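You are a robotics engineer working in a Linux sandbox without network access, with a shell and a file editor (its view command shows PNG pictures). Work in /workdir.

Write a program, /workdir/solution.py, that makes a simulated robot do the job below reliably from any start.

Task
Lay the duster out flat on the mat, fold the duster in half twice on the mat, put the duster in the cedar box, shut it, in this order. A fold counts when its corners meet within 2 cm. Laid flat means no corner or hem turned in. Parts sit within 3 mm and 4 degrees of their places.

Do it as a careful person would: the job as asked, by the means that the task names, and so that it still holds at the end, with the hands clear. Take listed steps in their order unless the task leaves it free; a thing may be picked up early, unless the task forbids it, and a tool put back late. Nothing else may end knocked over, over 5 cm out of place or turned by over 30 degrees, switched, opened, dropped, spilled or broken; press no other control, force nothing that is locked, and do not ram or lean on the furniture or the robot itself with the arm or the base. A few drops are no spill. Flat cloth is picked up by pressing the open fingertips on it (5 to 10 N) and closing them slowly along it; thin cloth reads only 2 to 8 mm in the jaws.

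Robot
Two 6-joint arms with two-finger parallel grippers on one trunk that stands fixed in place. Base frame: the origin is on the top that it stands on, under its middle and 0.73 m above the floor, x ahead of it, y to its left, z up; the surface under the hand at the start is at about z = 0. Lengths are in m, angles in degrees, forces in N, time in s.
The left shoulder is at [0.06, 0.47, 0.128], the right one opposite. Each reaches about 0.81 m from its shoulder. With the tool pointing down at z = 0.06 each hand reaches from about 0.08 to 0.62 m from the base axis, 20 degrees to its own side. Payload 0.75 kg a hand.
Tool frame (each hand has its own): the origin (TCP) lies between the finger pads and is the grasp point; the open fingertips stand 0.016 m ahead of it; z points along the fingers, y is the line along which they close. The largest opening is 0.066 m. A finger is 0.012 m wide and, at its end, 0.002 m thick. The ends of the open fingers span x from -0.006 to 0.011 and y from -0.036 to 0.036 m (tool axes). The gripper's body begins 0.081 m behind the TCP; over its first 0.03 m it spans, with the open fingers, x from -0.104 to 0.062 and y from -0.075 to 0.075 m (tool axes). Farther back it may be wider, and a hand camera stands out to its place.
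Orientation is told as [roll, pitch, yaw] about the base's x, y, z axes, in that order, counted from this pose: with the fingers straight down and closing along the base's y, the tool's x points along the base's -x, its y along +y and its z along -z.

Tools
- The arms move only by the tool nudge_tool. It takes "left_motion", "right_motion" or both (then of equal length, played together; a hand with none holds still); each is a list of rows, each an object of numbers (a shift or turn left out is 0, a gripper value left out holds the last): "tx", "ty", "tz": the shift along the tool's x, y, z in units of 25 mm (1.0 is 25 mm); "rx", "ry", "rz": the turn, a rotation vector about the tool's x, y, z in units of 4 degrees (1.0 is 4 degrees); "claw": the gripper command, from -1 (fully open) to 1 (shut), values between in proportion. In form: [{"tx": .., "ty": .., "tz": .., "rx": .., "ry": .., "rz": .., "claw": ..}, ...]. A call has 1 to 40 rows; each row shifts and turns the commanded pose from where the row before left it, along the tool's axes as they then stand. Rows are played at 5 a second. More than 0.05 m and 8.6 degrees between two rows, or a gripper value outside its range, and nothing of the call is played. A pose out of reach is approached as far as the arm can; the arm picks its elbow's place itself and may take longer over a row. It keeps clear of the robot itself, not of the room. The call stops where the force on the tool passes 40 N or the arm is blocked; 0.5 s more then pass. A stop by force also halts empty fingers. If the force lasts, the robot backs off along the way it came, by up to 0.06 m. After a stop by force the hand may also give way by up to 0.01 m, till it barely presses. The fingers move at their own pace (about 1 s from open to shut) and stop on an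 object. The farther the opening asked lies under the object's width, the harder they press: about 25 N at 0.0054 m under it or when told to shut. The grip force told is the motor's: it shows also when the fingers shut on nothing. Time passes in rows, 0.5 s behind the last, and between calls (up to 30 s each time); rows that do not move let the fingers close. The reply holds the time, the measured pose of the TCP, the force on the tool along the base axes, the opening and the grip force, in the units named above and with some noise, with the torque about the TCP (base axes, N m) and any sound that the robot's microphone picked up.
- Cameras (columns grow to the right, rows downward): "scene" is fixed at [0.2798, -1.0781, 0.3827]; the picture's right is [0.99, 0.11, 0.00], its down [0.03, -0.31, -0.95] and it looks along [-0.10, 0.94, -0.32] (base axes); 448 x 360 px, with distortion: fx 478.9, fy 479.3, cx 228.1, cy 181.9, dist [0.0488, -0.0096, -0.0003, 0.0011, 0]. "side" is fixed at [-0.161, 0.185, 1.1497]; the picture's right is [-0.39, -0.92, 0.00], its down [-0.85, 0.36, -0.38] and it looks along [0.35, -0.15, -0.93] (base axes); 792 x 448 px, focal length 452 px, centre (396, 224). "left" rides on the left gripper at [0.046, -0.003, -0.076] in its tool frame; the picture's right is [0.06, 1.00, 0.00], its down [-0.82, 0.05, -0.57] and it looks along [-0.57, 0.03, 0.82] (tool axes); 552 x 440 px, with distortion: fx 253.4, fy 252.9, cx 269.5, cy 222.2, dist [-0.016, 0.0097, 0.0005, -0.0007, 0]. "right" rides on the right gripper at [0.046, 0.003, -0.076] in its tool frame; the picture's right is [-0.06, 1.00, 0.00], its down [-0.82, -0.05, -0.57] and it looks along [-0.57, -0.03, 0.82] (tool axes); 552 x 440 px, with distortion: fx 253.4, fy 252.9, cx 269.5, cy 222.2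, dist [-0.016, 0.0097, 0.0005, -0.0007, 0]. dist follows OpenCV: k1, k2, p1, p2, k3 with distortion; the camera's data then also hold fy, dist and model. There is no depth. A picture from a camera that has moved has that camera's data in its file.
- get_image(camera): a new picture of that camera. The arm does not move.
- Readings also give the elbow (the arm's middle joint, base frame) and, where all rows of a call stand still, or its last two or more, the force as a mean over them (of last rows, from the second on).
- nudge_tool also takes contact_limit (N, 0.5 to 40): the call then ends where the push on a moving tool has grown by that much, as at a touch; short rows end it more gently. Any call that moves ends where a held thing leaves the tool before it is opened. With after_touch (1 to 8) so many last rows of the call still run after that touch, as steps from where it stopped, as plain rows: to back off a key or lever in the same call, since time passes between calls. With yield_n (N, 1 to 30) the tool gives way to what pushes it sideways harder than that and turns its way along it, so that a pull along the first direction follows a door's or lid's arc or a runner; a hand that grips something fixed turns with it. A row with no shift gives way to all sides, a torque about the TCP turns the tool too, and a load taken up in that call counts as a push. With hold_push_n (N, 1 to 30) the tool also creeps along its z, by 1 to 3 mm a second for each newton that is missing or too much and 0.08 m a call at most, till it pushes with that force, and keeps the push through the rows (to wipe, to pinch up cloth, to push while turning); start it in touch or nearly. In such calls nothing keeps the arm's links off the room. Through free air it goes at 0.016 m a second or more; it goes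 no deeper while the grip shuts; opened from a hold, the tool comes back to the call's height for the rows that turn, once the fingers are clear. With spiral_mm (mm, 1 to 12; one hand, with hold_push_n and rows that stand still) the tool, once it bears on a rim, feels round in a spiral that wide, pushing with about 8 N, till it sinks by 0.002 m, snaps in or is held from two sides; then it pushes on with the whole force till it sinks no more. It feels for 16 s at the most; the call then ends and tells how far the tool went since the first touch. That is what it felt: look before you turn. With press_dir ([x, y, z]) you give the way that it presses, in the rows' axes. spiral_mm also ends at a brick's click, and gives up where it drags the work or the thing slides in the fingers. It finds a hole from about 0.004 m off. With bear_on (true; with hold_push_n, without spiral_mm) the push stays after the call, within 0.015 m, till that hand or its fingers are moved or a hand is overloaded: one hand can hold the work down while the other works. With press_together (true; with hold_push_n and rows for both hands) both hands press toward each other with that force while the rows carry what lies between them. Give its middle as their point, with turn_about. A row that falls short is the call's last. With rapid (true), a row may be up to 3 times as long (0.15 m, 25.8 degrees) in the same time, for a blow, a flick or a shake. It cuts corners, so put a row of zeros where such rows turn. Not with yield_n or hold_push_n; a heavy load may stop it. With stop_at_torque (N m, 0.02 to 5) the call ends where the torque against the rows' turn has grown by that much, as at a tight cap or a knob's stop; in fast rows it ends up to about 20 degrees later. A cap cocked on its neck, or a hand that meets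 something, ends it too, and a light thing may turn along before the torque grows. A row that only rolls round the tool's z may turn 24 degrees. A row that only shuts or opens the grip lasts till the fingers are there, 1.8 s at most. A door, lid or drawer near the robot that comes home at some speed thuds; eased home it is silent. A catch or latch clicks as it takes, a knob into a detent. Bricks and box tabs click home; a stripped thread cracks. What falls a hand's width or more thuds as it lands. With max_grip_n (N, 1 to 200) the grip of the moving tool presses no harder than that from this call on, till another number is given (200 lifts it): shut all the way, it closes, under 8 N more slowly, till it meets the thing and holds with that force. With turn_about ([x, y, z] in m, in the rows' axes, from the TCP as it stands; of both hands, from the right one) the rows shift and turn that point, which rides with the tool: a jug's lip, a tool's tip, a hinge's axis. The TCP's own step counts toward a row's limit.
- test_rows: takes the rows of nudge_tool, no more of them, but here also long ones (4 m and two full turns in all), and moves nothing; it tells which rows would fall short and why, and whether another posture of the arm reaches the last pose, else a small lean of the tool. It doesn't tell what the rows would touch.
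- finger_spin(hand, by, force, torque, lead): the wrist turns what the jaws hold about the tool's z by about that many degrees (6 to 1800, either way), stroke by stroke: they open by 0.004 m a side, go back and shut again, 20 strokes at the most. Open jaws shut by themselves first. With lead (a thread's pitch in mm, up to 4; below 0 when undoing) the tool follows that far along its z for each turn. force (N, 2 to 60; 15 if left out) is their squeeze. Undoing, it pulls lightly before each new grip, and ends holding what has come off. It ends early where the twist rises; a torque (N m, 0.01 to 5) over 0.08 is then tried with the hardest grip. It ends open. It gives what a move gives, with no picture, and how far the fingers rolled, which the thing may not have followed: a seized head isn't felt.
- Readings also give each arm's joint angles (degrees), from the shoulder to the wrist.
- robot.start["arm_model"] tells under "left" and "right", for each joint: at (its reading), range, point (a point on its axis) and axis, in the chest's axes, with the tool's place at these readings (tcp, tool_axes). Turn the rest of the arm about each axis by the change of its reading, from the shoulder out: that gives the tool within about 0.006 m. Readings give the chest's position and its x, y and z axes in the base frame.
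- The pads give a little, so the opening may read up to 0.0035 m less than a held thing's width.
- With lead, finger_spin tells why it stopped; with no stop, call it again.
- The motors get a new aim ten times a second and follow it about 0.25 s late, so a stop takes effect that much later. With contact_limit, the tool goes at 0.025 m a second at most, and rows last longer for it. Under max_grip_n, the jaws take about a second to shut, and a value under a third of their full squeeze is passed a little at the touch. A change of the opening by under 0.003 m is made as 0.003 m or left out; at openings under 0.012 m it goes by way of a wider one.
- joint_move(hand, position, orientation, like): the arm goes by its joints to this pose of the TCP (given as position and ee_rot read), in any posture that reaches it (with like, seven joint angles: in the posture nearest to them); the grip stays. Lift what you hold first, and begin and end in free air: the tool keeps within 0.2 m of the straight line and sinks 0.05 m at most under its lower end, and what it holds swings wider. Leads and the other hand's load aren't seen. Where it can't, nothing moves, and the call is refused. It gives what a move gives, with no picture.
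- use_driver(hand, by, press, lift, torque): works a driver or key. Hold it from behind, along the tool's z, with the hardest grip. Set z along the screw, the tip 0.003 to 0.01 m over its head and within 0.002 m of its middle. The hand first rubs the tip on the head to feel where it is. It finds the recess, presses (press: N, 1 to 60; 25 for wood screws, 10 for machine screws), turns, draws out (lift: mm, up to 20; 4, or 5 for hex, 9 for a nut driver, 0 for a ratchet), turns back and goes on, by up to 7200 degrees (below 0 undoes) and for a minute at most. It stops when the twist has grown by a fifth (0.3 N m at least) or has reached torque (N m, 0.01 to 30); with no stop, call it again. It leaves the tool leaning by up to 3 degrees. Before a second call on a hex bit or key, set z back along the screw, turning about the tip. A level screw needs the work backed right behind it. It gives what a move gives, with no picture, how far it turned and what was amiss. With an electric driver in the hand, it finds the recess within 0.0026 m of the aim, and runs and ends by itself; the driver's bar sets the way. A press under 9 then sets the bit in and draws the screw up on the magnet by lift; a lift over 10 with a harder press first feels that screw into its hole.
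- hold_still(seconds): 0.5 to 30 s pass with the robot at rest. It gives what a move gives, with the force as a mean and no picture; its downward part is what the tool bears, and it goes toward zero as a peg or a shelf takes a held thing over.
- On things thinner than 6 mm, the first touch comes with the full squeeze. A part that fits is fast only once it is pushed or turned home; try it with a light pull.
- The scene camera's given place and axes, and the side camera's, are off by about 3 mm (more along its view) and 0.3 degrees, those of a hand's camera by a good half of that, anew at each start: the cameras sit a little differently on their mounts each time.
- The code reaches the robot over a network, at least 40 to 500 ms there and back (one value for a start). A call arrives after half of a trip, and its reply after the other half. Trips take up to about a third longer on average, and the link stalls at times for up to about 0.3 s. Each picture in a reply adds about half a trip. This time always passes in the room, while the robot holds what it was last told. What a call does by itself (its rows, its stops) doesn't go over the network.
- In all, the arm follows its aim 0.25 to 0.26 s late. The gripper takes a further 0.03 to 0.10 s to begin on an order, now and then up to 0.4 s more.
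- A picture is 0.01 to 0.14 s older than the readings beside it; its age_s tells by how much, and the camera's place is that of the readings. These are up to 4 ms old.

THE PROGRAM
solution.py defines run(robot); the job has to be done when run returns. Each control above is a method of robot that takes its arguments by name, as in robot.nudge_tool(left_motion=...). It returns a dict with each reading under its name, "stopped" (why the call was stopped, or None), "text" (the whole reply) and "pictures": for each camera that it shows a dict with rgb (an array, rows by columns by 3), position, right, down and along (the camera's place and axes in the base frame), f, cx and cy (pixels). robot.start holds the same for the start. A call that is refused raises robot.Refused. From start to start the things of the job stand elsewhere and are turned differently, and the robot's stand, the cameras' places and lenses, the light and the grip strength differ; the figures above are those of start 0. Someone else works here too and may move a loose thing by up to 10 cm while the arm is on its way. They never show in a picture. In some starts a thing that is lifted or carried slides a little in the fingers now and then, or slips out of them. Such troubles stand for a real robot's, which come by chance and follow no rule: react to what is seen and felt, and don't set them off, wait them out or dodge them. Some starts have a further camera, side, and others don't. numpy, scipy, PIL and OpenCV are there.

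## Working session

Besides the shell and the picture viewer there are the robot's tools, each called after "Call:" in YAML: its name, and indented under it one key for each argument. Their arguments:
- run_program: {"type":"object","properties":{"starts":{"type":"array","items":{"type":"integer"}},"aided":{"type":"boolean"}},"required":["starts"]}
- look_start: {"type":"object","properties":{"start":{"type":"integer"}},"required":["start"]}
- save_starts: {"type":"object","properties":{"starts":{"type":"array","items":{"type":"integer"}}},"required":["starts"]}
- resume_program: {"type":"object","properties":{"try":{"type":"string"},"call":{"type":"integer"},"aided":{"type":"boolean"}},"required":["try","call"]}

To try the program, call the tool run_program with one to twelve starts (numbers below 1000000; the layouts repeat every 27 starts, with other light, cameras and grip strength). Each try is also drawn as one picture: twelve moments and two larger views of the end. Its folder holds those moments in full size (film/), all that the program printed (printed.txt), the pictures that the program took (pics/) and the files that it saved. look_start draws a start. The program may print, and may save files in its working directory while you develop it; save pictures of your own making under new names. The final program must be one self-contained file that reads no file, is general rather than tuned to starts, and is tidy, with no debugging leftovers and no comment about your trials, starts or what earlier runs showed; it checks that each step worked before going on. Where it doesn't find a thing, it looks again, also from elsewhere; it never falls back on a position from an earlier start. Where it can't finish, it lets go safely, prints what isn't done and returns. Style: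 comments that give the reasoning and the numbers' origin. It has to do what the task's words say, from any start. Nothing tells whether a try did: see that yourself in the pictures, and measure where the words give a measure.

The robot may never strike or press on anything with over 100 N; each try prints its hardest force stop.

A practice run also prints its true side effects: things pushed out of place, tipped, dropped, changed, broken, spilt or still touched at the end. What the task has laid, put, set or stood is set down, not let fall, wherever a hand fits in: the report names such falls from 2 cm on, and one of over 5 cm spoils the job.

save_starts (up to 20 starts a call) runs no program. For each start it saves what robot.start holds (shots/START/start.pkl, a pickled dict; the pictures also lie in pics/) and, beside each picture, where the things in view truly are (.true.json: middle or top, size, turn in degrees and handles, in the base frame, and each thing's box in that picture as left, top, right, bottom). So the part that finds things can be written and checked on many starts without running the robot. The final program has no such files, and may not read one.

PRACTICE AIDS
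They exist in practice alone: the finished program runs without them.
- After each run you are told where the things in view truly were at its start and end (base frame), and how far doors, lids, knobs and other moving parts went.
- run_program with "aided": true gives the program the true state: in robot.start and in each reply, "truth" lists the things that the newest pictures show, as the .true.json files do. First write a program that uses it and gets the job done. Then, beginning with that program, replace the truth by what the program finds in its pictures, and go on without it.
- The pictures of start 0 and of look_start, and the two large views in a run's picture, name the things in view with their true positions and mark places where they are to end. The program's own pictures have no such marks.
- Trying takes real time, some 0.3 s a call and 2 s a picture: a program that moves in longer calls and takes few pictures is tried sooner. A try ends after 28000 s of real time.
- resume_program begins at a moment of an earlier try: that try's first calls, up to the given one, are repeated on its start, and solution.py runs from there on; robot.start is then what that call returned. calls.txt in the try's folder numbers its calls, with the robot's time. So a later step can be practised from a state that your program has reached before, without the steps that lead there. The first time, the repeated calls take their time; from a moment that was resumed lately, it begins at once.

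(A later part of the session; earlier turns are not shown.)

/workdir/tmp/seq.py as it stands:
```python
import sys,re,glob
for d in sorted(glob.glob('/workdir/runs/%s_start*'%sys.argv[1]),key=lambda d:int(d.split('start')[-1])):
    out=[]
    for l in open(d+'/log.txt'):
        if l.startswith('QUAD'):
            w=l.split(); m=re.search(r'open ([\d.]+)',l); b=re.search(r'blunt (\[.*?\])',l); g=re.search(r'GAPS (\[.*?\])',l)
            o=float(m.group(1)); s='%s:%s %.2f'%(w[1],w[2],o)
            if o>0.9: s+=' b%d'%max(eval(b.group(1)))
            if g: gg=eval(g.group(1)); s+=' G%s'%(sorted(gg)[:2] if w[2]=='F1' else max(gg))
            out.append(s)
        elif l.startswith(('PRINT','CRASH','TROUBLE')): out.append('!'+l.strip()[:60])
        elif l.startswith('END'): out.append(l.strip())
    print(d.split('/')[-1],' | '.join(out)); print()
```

Call:
run_program:
  starts: [96,97,98,99,100,101,102,103,104,105,106,107]
  aided: true

```text
start 96: the program ran to its end; ended at 1306 s after 692 calls; force stops 0; side effects: none; picture: runs/108_start96/film.png
truly, at the start (base frame, m): duster middle [0.287, -0.439, 0.016], its own corners [[0.364, -0.498, 0.006], [0.277, -0.523, 0.014], [0.204, -0.346, 0.001], [0.366, -0.43, 0.024]], 35% lying open; mat top [0.158, -0.131, 0.0], turned 90.0 degrees; duster box top [0.288, 0.204, 0.017], turned -180.0 degrees; cedar lid middle [0.063, 0.204, 0.027], turned -90.0 degrees; cedar box middle [0.288, 0.204, 0.035], turned -90.0 degrees; cedar box job board middle [0.183, 0.204, 0.006], turned -90.0 degrees
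truly, at the end (base frame, m): duster middle [0.214, -0.143, 0.003], its own corners [[0.353, -0.014, 0.005], [0.097, -0.023, 0.001], [0.074, -0.259, 0.001], [0.323, -0.226, 0.003]], 92% lying open; mat top [0.158, -0.131, 0.0], turned 90.0 degrees; duster box top [0.288, 0.204, 0.017], turned -180.0 degrees; cedar lid middle [0.063, 0.204, 0.027], turned -90.0 degrees; cedar box middle [0.288, 0.204, 0.035], turned -90.0 degrees; cedar box job board middle [0.183, 0.204, 0.006], turned -90.0 degrees
496 s: done and checked: lay the duster out flat.
532 s: done and checked: fold it once.
596 s: done and checked: fold it again.
688 s: starting over, as FORCED.

start 97: the program ran to its end; ended at 1319 s after 638 calls; force stops 0; side effects: none; picture: runs/108_start97/film.png
truly, at the start (base frame, m): duster middle [0.342, -0.458, 0.015], its own corners [[0.375, -0.571, 0.02], [0.308, -0.536, 0.023], [0.301, -0.324, 0.002], [0.433, -0.457, 0.003]], 33% lying open; mat top [0.158, -0.131, 0.0], turned 90.0 degrees; duster box top [0.288, 0.204, 0.017], turned -180.0 degrees; cedar lid middle [0.07, 0.223, 0.027], turned -177.0 degrees; cedar box middle [0.288, 0.204, 0.035], turned -90.0 degrees; cedar box job board middle [0.183, 0.204, 0.006], turned -90.0 degrees
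truly, at the end (base frame, m): duster middle [0.382, -0.178, 0.01], its own corners [[0.369, -0.207, 0.001], [0.287, -0.212, 0.005], [0.458, -0.029, 0.003], [0.314, -0.127, 0.021]], 36% lying open; mat top [0.158, -0.131, 0.0], turned 90.0 degrees; duster box top [0.288, 0.204, 0.017], turned -180.0 degrees; cedar lid middle [0.07, 0.223, 0.027], turned -177.0 degrees; cedar box middle [0.288, 0.204, 0.035], turned -90.0 degrees; cedar box job board middle [0.183, 0.204, 0.006], turned -90.0 degrees
296 s: done and checked: lay the duster out flat.
344 s: done and checked: fold it once.
417 s: done and checked: fold it again.
484 s: starting over, as the duster came unfolded in the box.
657 s: done and checked: lay the duster out flat.
707 s: done and checked: fold it once.
783 s: done and checked: fold it again.
852 s: starting over, as FORCED.

start 98: the program ran to its end; ended at 1289 s after 700 calls; force stops 0; side effects: none; picture: runs/108_start98/film.png
truly, at the start (base frame, m): duster middle [0.308, -0.434, 0.017], its own corners [[0.317, -0.545, 0.025], [0.256, -0.515, 0.001], [0.301, -0.297, 0.006], [0.353, -0.496, 0.001]], 33% lying open; mat top [0.158, -0.131, 0.0], turned 90.0 degrees; duster box top [0.288, 0.204, 0.017], turned -180.0 degrees; cedar lid middle [0.063, 0.204, 0.027], turned -90.0 degrees; cedar box middle [0.288, 0.204, 0.035], turned -90.0 degrees; cedar box job board middle [0.183, 0.204, 0.006], turned -90.0 degrees
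truly, at the end (base frame, m): duster middle [0.276, -0.193, 0.008], its own corners [[0.277, -0.021, 0.016], [0.251, -0.217, 0.001], [0.276, -0.386, 0.022], [0.348, -0.13, 0.01]], 41% lying open; mat top [0.158, -0.131, 0.0], turned 90.0 degrees; duster box top [0.288, 0.204, 0.017], turned -180.0 degrees; cedar lid middle [0.063, 0.204, 0.027], turned -90.0 degrees; cedar box middle [0.288, 0.204, 0.035], turned -90.0 degrees; cedar box job board middle [0.183, 0.204, 0.006], turned -90.0 degrees
1055 s: done and checked: lay the duster out flat.
1099 s: starting over, as the fold's corners do not meet.

start 99: the program ran to its end; ended at 1292 s after 754 calls; force stops 0; side effects: none; picture: runs/108_start99/film.png
truly, at the start (base frame, m): duster middle [0.299, -0.485, 0.015], its own corners [[0.365, -0.578, 0.002], [0.283, -0.563, 0.02], [0.234, -0.374, 0.001], [0.375, -0.504, 0.009]], 31% lying open; mat top [0.158, -0.131, 0.0], turned 90.0 degrees; duster box top [0.288, 0.204, 0.017], turned -180.0 degrees; cedar lid middle [0.063, 0.204, 0.027], turned -90.0 degrees; cedar box middle [0.288, 0.204, 0.035], turned -90.0 degrees; cedar box job board middle [0.183, 0.204, 0.006], turned -90.0 degrees
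truly, at the end (base frame, m): duster middle [0.257, -0.257, 0.015], its own corners [[0.26, -0.282, 0.011], [0.231, -0.119, 0.001], [0.224, -0.164, 0.005], [0.305, -0.371, 0.009]], 39% lying open; mat top [0.158, -0.131, 0.0], turned 90.0 degrees; duster box top [0.288, 0.204, 0.017], turned -180.0 degrees; cedar lid middle [0.063, 0.204, 0.027], turned -90.0 degrees; cedar box middle [0.288, 0.204, 0.035], turned -90.0 degrees; cedar box job board middle [0.183, 0.204, 0.006], turned -90.0 degrees
330 s: done and checked: lay the duster out flat.
370 s: done and checked: fold it once.
436 s: starting over, as the fold's corners do not meet.
842 s: done and checked: lay the duster out flat.
885 s: done and checked: fold it once.
950 s: starting over, as the fold's corners do not meet.

start 100: the program ran to its end; ended at 1337 s after 781 calls; force stops 0; side effects: none; picture: runs/108_start100/film.png
truly, at the start (base frame, m): duster middle [0.322, -0.495, 0.016], its own corners [[0.39, -0.594, 0.019], [0.312, -0.575, 0.017], [0.273, -0.39, 0.001], [0.407, -0.506, 0.023]], 32% lying open; mat top [0.158, -0.131, 0.0], turned 90.0 degrees; duster box top [0.288, 0.204, 0.017], turned -180.0 degrees; cedar lid middle [0.04, 0.24, 0.027], turned 86.0 degrees; cedar box middle [0.288, 0.204, 0.035], turned -90.0 degrees; cedar box job board middle [0.183, 0.204, 0.006], turned -90.0 degrees
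truly, at the end (base frame, m): duster middle [0.152, -0.111, 0.007], its own corners [[0.092, -0.169, 0.016], [0.098, -0.172, 0.026], [0.097, -0.178, 0.001], [0.101, -0.179, 0.004]], 26% lying open; mat top [0.158, -0.131, 0.0], turned 90.0 degrees; duster box top [0.288, 0.204, 0.017], turned -180.0 degrees; cedar lid middle [0.04, 0.24, 0.027], turned 86.0 degrees; cedar box middle [0.288, 0.204, 0.035], turned -90.0 degrees; cedar box job board middle [0.183, 0.204, 0.006], turned -90.0 degrees
722 s: done and checked: lay the duster out flat.
767 s: done and checked: fold it once.
831 s: done and checked: fold it again.
888 s: starting over, as FORCED.
1233 s: done and checked: lay the duster out flat.
1278 s: done and checked: fold it once.
1337 s: done and checked: fold it again.

start 101: the program ran to its end; ended at 1276 s after 670 calls; force stops 0; side effects: none; picture: runs/108_start101/film.png
truly, at the start (base frame, m): duster middle [0.349, -0.485, 0.016], its own corners [[0.405, -0.562, 0.004], [0.318, -0.561, 0.019], [0.277, -0.356, 0.005], [0.425, -0.523, 0.008]], 32% lying open; mat top [0.158, -0.131, 0.0], turned 90.0 degrees; duster box top [0.288, 0.204, 0.017], turned -180.0 degrees; cedar lid middle [0.052, 0.259, 0.027], turned -83.0 degrees; cedar box middle [0.288, 0.204, 0.035], turned -90.0 degrees; cedar box job board middle [0.183, 0.204, 0.006], turned -90.0 degrees
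truly, at the end (base frame, m): duster middle [0.362, -0.132, 0.007], its own corners [[0.232, -0.132, 0.001], [0.422, -0.007, 0.001], [0.253, -0.102, 0.001], [0.427, -0.276, 0.001]], 44% lying open; mat top [0.158, -0.131, 0.0], turned 90.0 degrees; duster box top [0.288, 0.204, 0.017], turned -180.0 degrees; cedar lid middle [0.052, 0.259, 0.027], turned -83.0 degrees; cedar box middle [0.288, 0.204, 0.035], turned -90.0 degrees; cedar box job board middle [0.183, 0.204, 0.006], turned -90.0 degrees
209 s: done and checked: lay the duster out flat.
253 s: starting over, as the fold's corners do not meet.

start 102: the program ran to its end; ended at 1272 s after 684 calls; force stops 0; side effects: none; picture: runs/108_start102/film.png
truly, at the start (base frame, m): duster middle [0.311, -0.474, 0.015], its own corners [[0.384, -0.542, 0.001], [0.298, -0.567, 0.012], [0.238, -0.379, 0.001], [0.396, -0.423, 0.001]], 38% lying open; mat top [0.158, -0.131, 0.0], turned 90.0 degrees; duster box top [0.288, 0.204, 0.017], turned -180.0 degrees; cedar lid middle [0.058, 0.239, 0.027], turned -92.0 degrees; cedar box middle [0.288, 0.204, 0.035], turned -90.0 degrees
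truly, at the end (base frame, m): duster middle [0.375, -0.145, 0.011], its own corners [[0.282, -0.147, 0.001], [0.4, -0.276, 0.012], [0.306, -0.195, 0.001], [0.388, 0.027, 0.021]], 41% lying open; mat top [0.158, -0.131, 0.0], turned 90.0 degrees; duster box top [0.289, 0.206, 0.017], turned 180.0 degrees; cedar lid middle [0.058, 0.239, 0.027], turned -92.0 degrees; cedar box middle [0.289, 0.206, 0.035], turned -90.0 degrees; cedar box job board middle [0.183, 0.204, 0.006], turned -90.0 degrees
205 s: done and checked: lay the duster out flat.
252 s: done and checked: fold it once.
316 s: done and checked: fold it again.
383 s: starting over, as FORCED.
694 s: done and checked: lay the duster out flat.
738 s: done and checked: fold it once.
804 s: starting over, as the fold's corners do not meet.

start 103: the program ran to its end; ended at 1271 s after 714 calls; force stops 1, the hardest at 40 N; side effects: none; picture: runs/108_start103/film.png
truly, at the start (base frame, m): duster middle [0.309, -0.457, 0.018], its own corners [[0.336, -0.563, 0.001], [0.257, -0.524, 0.014], [0.269, -0.316, 0.002], [0.378, -0.503, 0.034]], 32% lying open; mat top [0.158, -0.131, 0.0], turned 90.0 degrees; duster box top [0.288, 0.204, 0.017], turned -180.0 degrees; cedar lid middle [0.063, 0.204, 0.027], turned -90.0 degrees; cedar box middle [0.288, 0.204, 0.035], turned -90.0 degrees; cedar box job board middle [0.183, 0.204, 0.006], turned -90.0 degrees
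truly, at the end (base frame, m): duster middle [0.211, -0.159, 0.003], its own corners [[0.35, -0.295, 0.006], [0.317, -0.048, 0.025], [0.075, -0.025, 0.001], [0.076, -0.292, 0.001]], 94% lying open; mat top [0.158, -0.131, 0.0], turned 90.0 degrees; duster box top [0.288, 0.204, 0.017], turned -180.0 degrees; cedar lid middle [0.063, 0.204, 0.027], turned -90.0 degrees; cedar box middle [0.288, 0.204, 0.035], turned -90.0 degrees; cedar box job board middle [0.183, 0.204, 0.006], turned -90.0 degrees
604 s: done and checked: lay the duster out flat.
650 s: done and checked: fold it once.
710 s: starting over, as the fold's corners do not meet.

start 104: the program did not end by itself; ended at 1127 s after 657 calls; force stops 0; side effects: duster is still touched; picture: runs/108_start104/film.png
truly, at the start (base frame, m): duster middle [0.336, -0.464, 0.016], its own corners [[0.354, -0.586, 0.021], [0.281, -0.553, 0.001], [0.337, -0.335, 0.001], [0.427, -0.484, 0.001]], 35% lying open; mat top [0.158, -0.131, 0.0], turned 90.0 degrees; duster box top [0.288, 0.204, 0.017], turned -180.0 degrees; cedar lid middle [0.063, 0.204, 0.027], turned -90.0 degrees; cedar box middle [0.288, 0.204, 0.035], turned -90.0 degrees
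truly, at the end (base frame, m): duster middle [0.21, -0.108, 0.004], its own corners [[0.074, -0.164, 0.004], [0.337, -0.176, 0.011], [0.348, -0.173, 0.001], [0.124, -0.136, 0.001]], 49% lying open; mat top [0.158, -0.131, 0.0], turned 90.0 degrees; duster box top [0.288, 0.204, 0.017], turned -180.0 degrees; cedar lid middle [0.063, 0.204, 0.027], turned -90.0 degrees; cedar box middle [0.288, 0.204, 0.035], turned -90.0 degrees; cedar box job board middle [0.183, 0.204, 0.006], turned -90.0 degrees
498 s: done and checked: lay the duster out flat.
543 s: starting over, as the fold's corners do not meet.
1101 s: done and checked: lay the duster out flat.

start 105: the program ran to its end; ended at 1182 s after 689 calls; force stops 0; side effects: none; picture: runs/108_start105/film.png
truly, at the start (base frame, m): duster middle [0.316, -0.509, 0.017], its own corners [[0.38, -0.597, 0.005], [0.292, -0.585, 0.023], [0.266, -0.393, 0.001], [0.388, -0.537, 0.008]], 32% lying open; mat top [0.158, -0.131, 0.0], turned 90.0 degrees; duster box top [0.288, 0.204, 0.017], turned -180.0 degrees; cedar lid middle [0.063, 0.204, 0.027], turned -90.0 degrees; cedar box middle [0.288, 0.204, 0.035], turned -90.0 degrees; cedar box job board middle [0.183, 0.204, 0.006], turned -90.0 degrees
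truly, at the end (base frame, m): duster middle [0.273, 0.213, 0.022], its own corners [[0.209, 0.149, 0.024], [0.202, 0.152, 0.021], [0.2, 0.155, 0.019], [0.207, 0.159, 0.018]], 26% lying open; mat top [0.158, -0.131, 0.0], turned 90.0 degrees; duster box top [0.288, 0.204, 0.017], turned 180.0 degrees; cedar lid middle [0.288, 0.205, 0.069], turned -90.0 degrees; cedar box middle [0.288, 0.204, 0.035], turned -90.0 degrees; cedar box job board middle [0.183, 0.204, 0.006], turned -90.0 degrees
362 s: done and checked: lay the duster out flat.
404 s: done and checked: fold it once.
463 s: starting over, as the fold's corners do not meet.
902 s: done and checked: lay the duster out flat.
951 s: done and checked: fold it once.
1018 s: done and checked: fold it again.
1137 s: done and checked: put it in the box.
1178 s: done and checked: shut the box.
Done: the duster is folded twice and lies in the shut box.

start 106: the program ran to its end; ended at 1307 s after 731 calls; force stops 3, the hardest at 40 N; side effects: none; picture: runs/108_start106/film.png
truly, at the start (base frame, m): duster middle [0.298, -0.437, 0.016], its own corners [[0.384, -0.487, 0.001], [0.305, -0.522, 0.006], [0.206, -0.349, 0.001], [0.382, -0.432, 0.008]], 34% lying open; mat top [0.158, -0.131, 0.0], turned 90.0 degrees; duster box top [0.288, 0.204, 0.017], turned -180.0 degrees; cedar lid middle [0.058, 0.241, 0.027], turned -81.0 degrees; cedar box middle [0.288, 0.204, 0.035], turned -90.0 degrees; cedar box job board middle [0.183, 0.204, 0.006], turned -90.0 degrees
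truly, at the end (base frame, m): duster middle [0.274, -0.318, 0.019], its own corners [[0.248, -0.291, 0.007], [0.252, -0.332, 0.003], [0.271, -0.323, 0.006], [0.306, -0.302, 0.001]], 17% lying open; mat top [0.158, -0.131, 0.0], turned 90.0 degrees; duster box top [0.288, 0.204, 0.017], turned -180.0 degrees; cedar lid middle [0.058, 0.241, 0.027], turned -81.0 degrees; cedar box middle [0.288, 0.204, 0.035], turned -90.0 degrees; cedar box job board middle [0.183, 0.204, 0.006], turned -90.0 degrees
986 s: done and checked: lay the duster out flat.
1032 s: done and checked: fold it once.
1101 s: done and checked: fold it again.
1131 s: starting over, as the folded duster was not carried to the box.

start 107: the program ran to its end; ended at 1277 s after 666 calls; force stops 1, the hardest at 40 N; side effects: none; picture: runs/108_start107/film.png
truly, at the start (base frame, m): duster middle [0.314, -0.468, 0.015], its own corners [[0.335, -0.584, 0.003], [0.255, -0.55, 0.001], [0.303, -0.322, 0.002], [0.37, -0.518, 0.003]], 36% lying open; mat top [0.158, -0.131, 0.0], turned 90.0 degrees; duster box top [0.288, 0.204, 0.017], turned -180.0 degrees; cedar lid middle [0.063, 0.204, 0.027], turned -90.0 degrees; cedar box middle [0.288, 0.204, 0.035], turned -90.0 degrees; cedar box job board middle [0.183, 0.204, 0.006], turned -90.0 degrees
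truly, at the end (base frame, m): duster middle [0.213, -0.124, 0.002], its own corners [[0.067, -0.255, 0.001], [0.102, 0.0, 0.03], [0.355, 0.004, 0.003], [0.343, -0.265, 0.009]], 99% lying open; mat top [0.158, -0.131, 0.0], turned 90.0 degrees; duster box top [0.288, 0.204, 0.017], turned -180.0 degrees; cedar lid middle [0.063, 0.204, 0.027], turned -90.0 degrees; cedar box middle [0.288, 0.204, 0.035], turned -90.0 degrees; cedar box job board middle [0.183, 0.204, 0.006], turned -90.0 degrees
586 s: done and checked: lay the duster out flat.
627 s: done and checked: fold it once.
692 s: done and checked: fold it again.
756 s: starting over, as the duster came unfolded in the box.
```

```bash
cd /workdir; python3 tmp/seq.py 108 | sed 's/!PRINT//g; s/done and checked: //g; s/: lay the duster out flat/ FLAT/g; s/!CRASH Traceback (most recent call last)://' | cut -c1-1500
```

```text
108_start96 1:start 0.36 | 2:corner 0.54 | 3:ends 0.54 | 4:hem 0.50 | 5:ends 0.52 | 6:hem 0.77 | 7:hem 0.93 b9 | 8:hem 0.99 b12 | 9:iron 1.00 b8 | 10:iron 1.02 b7 | 11:iron 1.02 b7 |  496 s FLAT. | 12:F1 0.52 G[4, 13] |  532 s: fold it once. | 13:F2 0.26 G16 |  596 s: fold it again. | 14:box 0.26 G17 | 15:box 0.26 G15 |  STOWED [14, 5, 11, 9, 15, 13] t688 #400 |  688 s: starting over, as FORCED. | 16:box 0.29 G15 | 17:fetch 0.28 | 18:corner 0.40 | 19:corner 0.40 | 20:ends 0.49 | 21:hem 0.69 | 22:ends 0.71 | 23:hem-m 0.69 | 24:hem 0.78 | 25:hem-x 0.67 | 26:ends 0.42 | 27:hem 0.95 b27 |  | END t1306 #692

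108_start97 1:start 0.32 | 2:corner 0.57 | 3:ends 0.56 | 4:hem 1.02 b3 | 5:hem 1.02 b4 | 6:iron 1.02 b7 | 7:iron 1.03 b6 |  296 s FLAT. | 8:F1 0.53 G[7, 14] |  344 s: fold it once. | 9:F2 0.27 G15 |  417 s: fold it again. | 10:box 0.25 G14 |  484 s: starting over, as the duster came unfolded in t | 11:box 0.28 G14 | 12:fetch 0.43 | 13:ends 0.70 | 14:hem 1.02 b5 | 15:hem 1.02 b5 |  657 s FLAT. | 16:F1 0.53 G[7, 16] |  707 s: fold it once. | 17:F2 0.26 G18 |  783 s: fold it again. | 18:box 0.25 G14 |  STOWED [3, 14, 14, 4, 13, 6] t852 #433 |  852 s: starting over, as FORCED. | 19:box 0.27 G14 | 20:fetch 0.45 | 21:corner 0.30 | 22:corner 0.27 | 23:ends 0.30 | 24:corner 0.32 | 25:corner 0.34 | 26:ends 0.36 | 27:hem-m 0.36 |  | END t1319 #638

108_start98 1:start 0.32 | 2:corner 0.35 | 3:ends 0.44 | 4:hem 0.80 | 5:ends 0.46 | 6:corner 0.48 | 7:ends 0.50 | 8:corner 0.22 | 9:corner 0.24 | 10:ends 0.31 | 11:corner 0.39 | 12:ends 0.36 | 13:corner 0.34 | 14:ends 0.44 | 15:hem 0.87 | 16:hem-m 0.87 | 17:hem 1.00 b16 | 18:iron 1.01 b12 | 19:iron 0.99 b15 | 20:flip 0.87 | 21:hem 1.03 b10 | 22:iron 1.02 b7 | 23:iron 1.02 b7 |  1055 s FLAT. | 24:F1 0.49 G[18, 29] |  1099 s: starting over, as the fold's corners do not me | 25:F1 0.49 G[18, 29] | 26:corner 0.40 | 27:corner 0.33 | 28:ends 0.32 | 29:corner 0.41 |  | END t1289 #700

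108_start99 1:start 0.31 | 2:corner 0.43 | 3:ends 0.55 | 4:hem 1.00 b12 | 5:iron 1.01 b10 | 6:flip 0.87 | 7:hem 1.03 b6 | 8:slide 1.03 b5 | 9:slide 1.03 b6 |  330 s FLAT. | 10:F1 0.53 G[3, 10] |  370 s: fold it once. | 11:F2 0.26 G25 |  436 s: starting over, as the fold's corners do not mee | 12:F2 0.27 G25 | 13:corner 0.37 | 14:corner 0.44 | 15:ends 0.48 | 16:hem 0.79 | 17:hem 1.00 b10 | 18:iron 1.00 b10 | 19:flip 0.90 | 20:hem 1.01 b9 | 21:slide 1.03 b7 | 22:slide 1.02 b7 |  842 s FLAT. | 23:F1 0.52 G[8, 66] |  885 s: fold it once. | 24:F2 0.27 G51 |  950 s: starting over, as the fold's corners do not mee | 25:F2 0.27 G51 | 26:corner 0.24 | 27:corner 0.34 | 28:ends 0.37 | 29:corner 0.43 | 30:ends 0.51 | 31:corner 0.43 | 32:ends 0.39 | 33:corner 0.40 |  | END t1292 #754

108_start100 1:start 0.33 | 2:corner 0.34 | 3:ends 0.53 | 4:hem 0.72 | 5:hem 0.78 | 6:hem 0.86 | 7:hem 0.98 b29 | 8:hem 0.96 b40 | 9:iron 0.99 b45 | 10:flip 0.84 | 11:hem 1.00 b12 | 12:iron 1.01 b14 | 13:flip 0.83 | 14:hem 1.03 b5 | 15:slide 1.03 b4 | 16:slide 1.04 b3 |  722 s FLAT. | 17:F1 0.52 G[6, 7] |  767 s: fold it once. | 18:F2 0.26 G20 |  831 s: fold it again. | 19:box 0.25 G13 |  STOWED [13, 7, 3, 12, 10, 5] t888 #520 |  888 s: starting over, as FORCED. | 20:box 0.27 G13 | 21:fetch 0.31 | 22:corner 0.33 | 23:ends 0.39 | 24:hem 0.93 b21 | 25:iron 0.93 b17 | 26:hem 1.01 b9 | 27:slide 1.01 b4 | 28:slide 1.02 b4 | 29:slide 1.03 b6 |  1233 s FLAT. | 30:F1 0.53 G[4, 7] |  1278 s: fold it once. | 31:F2 0.25 G26 |  1337 s: fold it again. |  | END t1337 #781

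108_start101 1:start 0.33 | 2:corner 0.57 | 3:ends 0.56 | 4:hem 1.02 b2 | 5:hem 1.03 b2 |  209 s FLAT. | 6:F1 0.49 G[4, 53] |  253 s: starting over, as the fold's corners do not mee | 7:F1 0.50 G[4, 53] | 8:corner 0.45 | 9:ends 0.58 | 10:hem 0.96 b25 | 11:hem 0.89 | 12:hem 0.99 b24 | 13:hem 1.02 b20 | 14:iron 1.03 b21 | 15:flip 0.86 | 16:hem-m 0.82 | 17:hem 0.85 | 18:hem 0.82 | 19:hem-x 0.24 | 20:corner 0.25 | 21:corner-x 0.23 | 22:corner 0.36 | 23:corner 0.44 | 24:ends 0.39 | 25:hem 0.40 | 26:hem 0.43 | 27:hem 0.44 |  | END t1276 #670

108_start102 1:start 0.40 | 2:corner 0.42 | 3:ends 0.55 | 4:hem 1.02 b5 | 5:hem 1.03 b5 |  205 s FLAT. | 6:F1 0.52 G[6, 7] |  252 s: fold it once. | 7:F2 0.27 G11 |  316 s: fold it again. | 8:box 0.26 G11 |  STOWED [11, 5, 5, 3, 7, 8] t383 #221 |  383 s: starting over, as FORCED. | 9:box 0.28 G11 | 10:fetch 0.37 | 11:corner 0.35 | 12:corner 0.52 | 13:ends 0.52 | 14:hem 1.01 b3 | 15:hem 1.01 b2 | 16:iron 1.00 b6 | 17:iron 1.01 b5 |  694 s FLAT. | 18:F1 0.50 G[7, 14] |  738 s: fold it once. | 19:F2 0.27 G43 |  804 s: starting over, as the fold's corners do not mee | 20:F2 0.27 G43 | 21:corner 0.27 | 22:corner 0.37 | 23:ends 0.30 | 24:corner 0.30 | 25:corner 0.35 | 26:ends 0.26 | 27:hem 0.35 | 28:corner 0.43 | 29:ends 0.43 |  | END t1272 #684

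108_start103 1:start 0.31 | 2:corner 0.37 | 3:ends 0.52 | 4:hem 0.53 | 5:ends 0.52 | 6:hem 0.56 | 7:hem-m 0.55 | 8:ends 0.49 | 9:corner 0.47 | 10:ends-m 0.46 | 11:ends 0.58 | 12:hem 0.98 b6 | 13:slide 1.01 b3 | 14:slide 1.02 b2 | 15:slide 1.02 b3 |  604 s FLAT. | 16:F1 0.51 G[3, 6] |  650 s: fold it once. | 17:F2 0.27 G16 |  710 s: starting over, as the fold's corners do not mee | 18:F2 0.27 G16 | 19:corner 0.24 | 20:corner 0.44 | 21:ends 0.42 | 22:corner 0.50 | 23:ends 0.46 | 24:hem 0.39 | 25:hem-m 0.39 | 26:hem-m 0.41 | 27:corner 0.29 | 28:corner 0.32 | 29:ends 0.52 | 30:hem 0.99 b21 |  | END t1271 #714

108_start104 1:start 0.37 | 2:corner 0.40 | 3:ends 0.44 | 4:hem 0.77 | 5:ends 0.48 | 6:corner 0.32 | 7:ends 0.53 | 8:hem 0.55 | 9:hem 0.98 b8 | 10:hem 0.98 b7 |  498 s FLAT. | 11:F1 0.51 G[7, 10] |  543 s: starting over, as the fold's corners do not mee | 12:F1 0.51 G[7, 10] | 13:corner 0.33 | 14:ends 0.46 | 15:hem 0.52 | 16:hem-x 0.90 | 17:hem 0.96 b13 | 18:hem 1.03 b8 | 19:hem 1.02 b7 | 20:iron 1.03 b11 | 21:flip 0.82 | 22:hem 1.01 b5 | 23:hem 1.01 b4 | 24:iron 1.02 b8 | 25:iron 1.02 b7 | 26:iron 1.03 b7 | 27:iron 1.02 b6 |  1101 s FLAT.

108_start105 1:start 0.33 | 2:corner 0.38 | 3:ends 0.34 | 4:hem-m 0.36 | 5:corner 0.39 | 6:ends 0.51 | 7:hem 0.83 | 8:hem 1.01 b5 | 9:hem 1.02 b4 |  362 s FLAT. | 10:F1 0.52 G[9, 13] |  404 s: fold it once. | 11:F2 0.27 G25 |  463 s: starting over, as the fold's corners do not mee | 12:F2 0.27 G25 | 13:corner 0.38 | 14:corner 0.52 | 15:ends 0.51 | 16:hem 0.90 | 17:hem 0.96 b20 | 18:hem-x 0.70 | 19:hem 0.99 b6 | 20:slide 1.02 b12 | 21:iron 1.01 b5 | 22:slide 1.02 b7 | 23:slide 1.02 b8 |  902 s FLAT. | 24:F1 0.52 G[4, 8] |  951 s: fold it once. | 25:F2 0.27 G8 |  1018 s: fold it again. | 26:box 0.26 G8 | 27:box 0.25 G12 |  STOWED [8,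 4, 9, 12, 12, 10] t1137 #659 |  1137 s: put it in the box. |  1178 s: shut the box. |  Done: the duster is folded twice and lies in the shut  | END t1182 #689

108_start106 1:start 0.35 | 2:corner 0.46 | 3:ends 0.51 | 4:hem 0.53 | 5:hem-m 0.49 | 6:ends 0.51 | 7:hem 0.49 | 8:hem-x 0.44 | 9:corner 0.35 | 10:ends 0.36 | 11:hem 0.76 | 12:hem-m 0.75 | 13:hem 1.02 b16 | 14:hem 1.00 b7 | 15:slide 1.02 b7 | 16:slide 1.02 b7 | 17:iron 1.02 b15 | 18:flip 0.82 | 19:hem 1.02 b2 | 20:hem 1.02 b3 | 21:iron 1.02 b7 | 22:iron 1.02 b7 |  986 s FLAT. | 23:F1 0.53 G[6, 11] |  1032 s: fold it once. | 24:F2 0.26 G22 |  1101 s: fold it again. | 25:box 0.24 G24 |  1131 s: starting over, as the folded duster was not ca | 26:box 0.25 G24 | 27:corner 0.22 | 28:corner 0.21 | 29:corner 0.18 | 30:corner 0.17 |  | END t1307 #731

108_start107 1:start 0.36 | 2:corner 0.33 | 3:ends 0.58 | 4:hem 0.87 | 5:hem 0.90 | 6:hem 0.97 b54 | 7:hem 1.02 b11 | 8:iron 1.02 b11 | 9:flip 0.85 | 10:hem 1.00 b8 | 11:slide 1.02 b6 | 12:slide 1.02 b7 | 13:slide 1.03 b6 |  586 s FLAT. | 14:F1 0.52 G[4, 5] |  627 s: fold it once. | 15:F2 0.26 G13 |  692 s: fold it again. | 16:box 0.27 G28 |  756 s: starting over, as the duster came unfolded in t | 17:box 0.30 G28 | 18:fetch 0.38 | 19:corner 0.44 | 20:ends 0.49 | 21:hem 0.79 | 22:hem 0.98 b37 | 23:hem 1.02 b32 | 24:iron 1.01 b37 | 25:flip 0.87 | 26:hem 0.85 | 27:hem 1.03 b19 |  | END t1277 #666
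```

```bash
cd /workdir && tail -12 runs/108_start104/log.txt | cut -c1-330; tail -5 runs/108_start104/printed.txt; tail -4 runs/108_start104/calls.txt | cut -c1-300; ls -la --time-style=full-iso runs/108_start104 | sort -k6,7 | tail -8; for d in runs/108_start*; do stat -c '%y %n' $d/log.txt; done; grep -h "STOP" runs/108_start10[367]/log.txt | cut -c1-250 | grep -v "left the tool\|held thing" | head
```

```text
 #650 t1111.9 l 4 [0.2071, -0.0325, 0.0197] [2.1, -9.7, -91.8] F [1.45, -2.03, 8.89] w 0.0439 0.1   
 #651 t1113.3 l 4 [0.2071, -0.0328, 0.0197] [2.1, -9.9, -91.8] F [2.35, -5.71, 10.94] w 0.0439 0.0   
 #652 t1117.3 l 11 [0.2043, -0.0337, 0.0197] [2.0, -9.9, -91.9] F [-0.53, 0.43, 7.97] w 0.0023 33.2   
 #652 t1117.3 r 11 [0.2054, -0.2603, 0.0198] [0.5, -11.3, 86.6] F [-0.69, -0.33, 12.04] w 0.0023 32.9   
 #653 look 82 right pinched
PINCHED [([-21, -33, 26], 0.1), ([24, 24, 32], -0.2)] [(0.0023, 33.2), (0.0023, 32.9)] spots [[208, -33], [202, -262]] corners [[70, -272], [77, -5], [342, -291], [344, -20]] moved [[21, -5], [15, -3], [-17, 0], [-24, 5]]
 #654 t1122.7 l 22 [0.0928, -0.2189, 0.1566] [-38.8, -11.2, 7.7] F [0.8, 23.8, -4.3] w 0.0023 33.4   
 #654 t1122.7 r 22 [0.3276, -0.2342, 0.1659] [0.5, -10.9, 177.5] F [-8.8, -7.3, -4.6] w 0.0023 33.4   
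 #655 look 83 scene held
HELD [[100, -228, 140], [325, -237, 148]] [0.0023, 0.0023] [[75, -256, 26], [345, -244, 30], [353, -227, 27], [88, -216, 20]]
 #656 t1124.1 l 3 [0.0928, -0.2193, 0.157] [-38.9, -11.2, 7.7] F [1.16, 23.13, -4.29] w 0.0023 33.2   
 #656 t1124.1 r 3 [0.3278, -0.2341, 0.1661] [0.5, -10.9, 177.5] F [-7.74, -6.19, -3.81] w 0.0023 33.0   
498 s: done and checked: lay the duster out flat.
543 s: starting over, as the fold's corners do not meet.
1101 s: done and checked: lay the duster out flat.
654 1122.7 s nudge_tool
655 1122.8 s get_image
656 1124.1 s nudge_tool
657 1127.1 s nudge_tool
-rw-r--r--   1 agent agent     158 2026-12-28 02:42:03.562266557 +0000 printed.txt
-rw-r--r--   1 agent agent    9670 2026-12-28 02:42:05.616764520 +0000 out027.pkl
-rw-r--r--   1 agent agent  256737 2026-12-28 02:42:47.239075075 +0000 look082.pkl
drwxr-xr-x   2 agent agent   12288 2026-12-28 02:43:22.340704751 +0000 pics
-rw-r--r--   1 agent agent  229787 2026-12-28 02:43:22.414263016 +0000 look083.pkl
-rw-r--r--   1 agent agent   77219 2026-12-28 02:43:28.762262731 +0000 log.txt
drwxr-xr-x   2 agent agent    4096 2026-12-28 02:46:01.658255864 +0000 film
drwxr-xr-x   4 agent agent    4096 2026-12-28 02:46:01.718255862 +0000 .
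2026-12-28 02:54:40.182232578 +0000 runs/108_start100/log.txt
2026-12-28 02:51:58.778239827 +0000 runs/108_start101/log.txt
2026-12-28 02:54:41.230232531 +0000 runs/108_start102/log.txt
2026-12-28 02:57:01.722683115 +0000 runs/108_start103/log.txt
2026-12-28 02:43:28.762262731 +0000 runs/108_start104/log.txt
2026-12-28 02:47:14.134657373 +0000 runs/108_start105/log.txt
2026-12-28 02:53:20.606236152 +0000 runs/108_start106/log.txt
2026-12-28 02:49:28.550246573 +0000 runs/108_start107/log.txt
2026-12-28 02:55:37.522230003 +0000 runs/108_start96/log.txt
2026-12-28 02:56:44.668128042 +0000 runs/108_start97/log.txt
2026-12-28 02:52:25.966238606 +0000 runs/108_start98/log.txt
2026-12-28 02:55:19.622230807 +0000 runs/108_start99/log.txt
 #673 t1199.5 l 13 [0.2473, -0.0336, 0.0173] [-2.0, -1.5, -88.6] F [1.54, -5.84, 9.95] w 0.027 0.1  STOP stopped in row 5 (right hand): the force on the tool passed its limit at 40 N (the readings are from after the 
 #673 t1199.5 r 13 [0.2644, -0.3401, 0.017] [2.9, -1.3, 89.2] F [-3.25, -1.5, 19.95] w 0.0256 0.0  STOP stopped in row 5 (right hand): the force on the tool passed its limit at 40 N (the readings are from after the 
    if job.rig.time>STOP-30 and not job.is_laid(q): raise Enough
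 #258 t478.2 l 13 [0.2435, -0.094, 0.0175] [1.6, -2.0, -84.6] F [4.05, -13.51, 11.49] w 0.041 0.1  STOP stopped in row 2 (right hand): the force on the tool passed its limit at 40 N (the readings are from after the 
 #258 t478.2 r 13 [0.2685, -0.381, 0.0167] [0.1, -2.6, 90.2] F [-2.6, -1.35, 17.25] w 0.0416 2.5  STOP stopped in row 2 (right hand): the force on the tool passed its limit at 40 N (the readings are from after the 
 #259 t479.8 l 11 [0.2434, -0.0911, 0.0176] [1.5, -1.0, -84.7] F [0.18, 1.66, 5.32] w 0.0262 0.1  STOP stopped in row 3 (right hand): the force on the tool passed its limit at 40 N (the readings are from after the 
 #259 t479.8 r 11 [0.2687, -0.381, 0.0168] [0.1, -2.6, 90.4] F [-10.17, -2.08, 29.18] w 0.0186 1.1  STOP stopped in row 3 (right hand): the force on the tool passed its limit at 40 N (the readings are from after the 
 #260 t481.3 l 8 [0.246, -0.0917, 0.0176] [1.8, -1.6, -84.6] F [2.52, -4.99, 5.62] w 0.0125 0.8  STOP stopped in row 3 (right hand): the force on the tool passed its limit at 40 N (the readings are from after the 
 #260 t481.3 r 8 [0.2685, -0.3809, 0.0167] [0.1, -2.6, 90.6] F [-7.22, -1.26, 23.86] w 0.0122 4.4  STOP stopped in row 3 (right hand): the force on the tool passed its limit at 40 N (the readings are from after the 
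    if job.rig.time>STOP-30 and not job.is_laid(q): raise Enough
```

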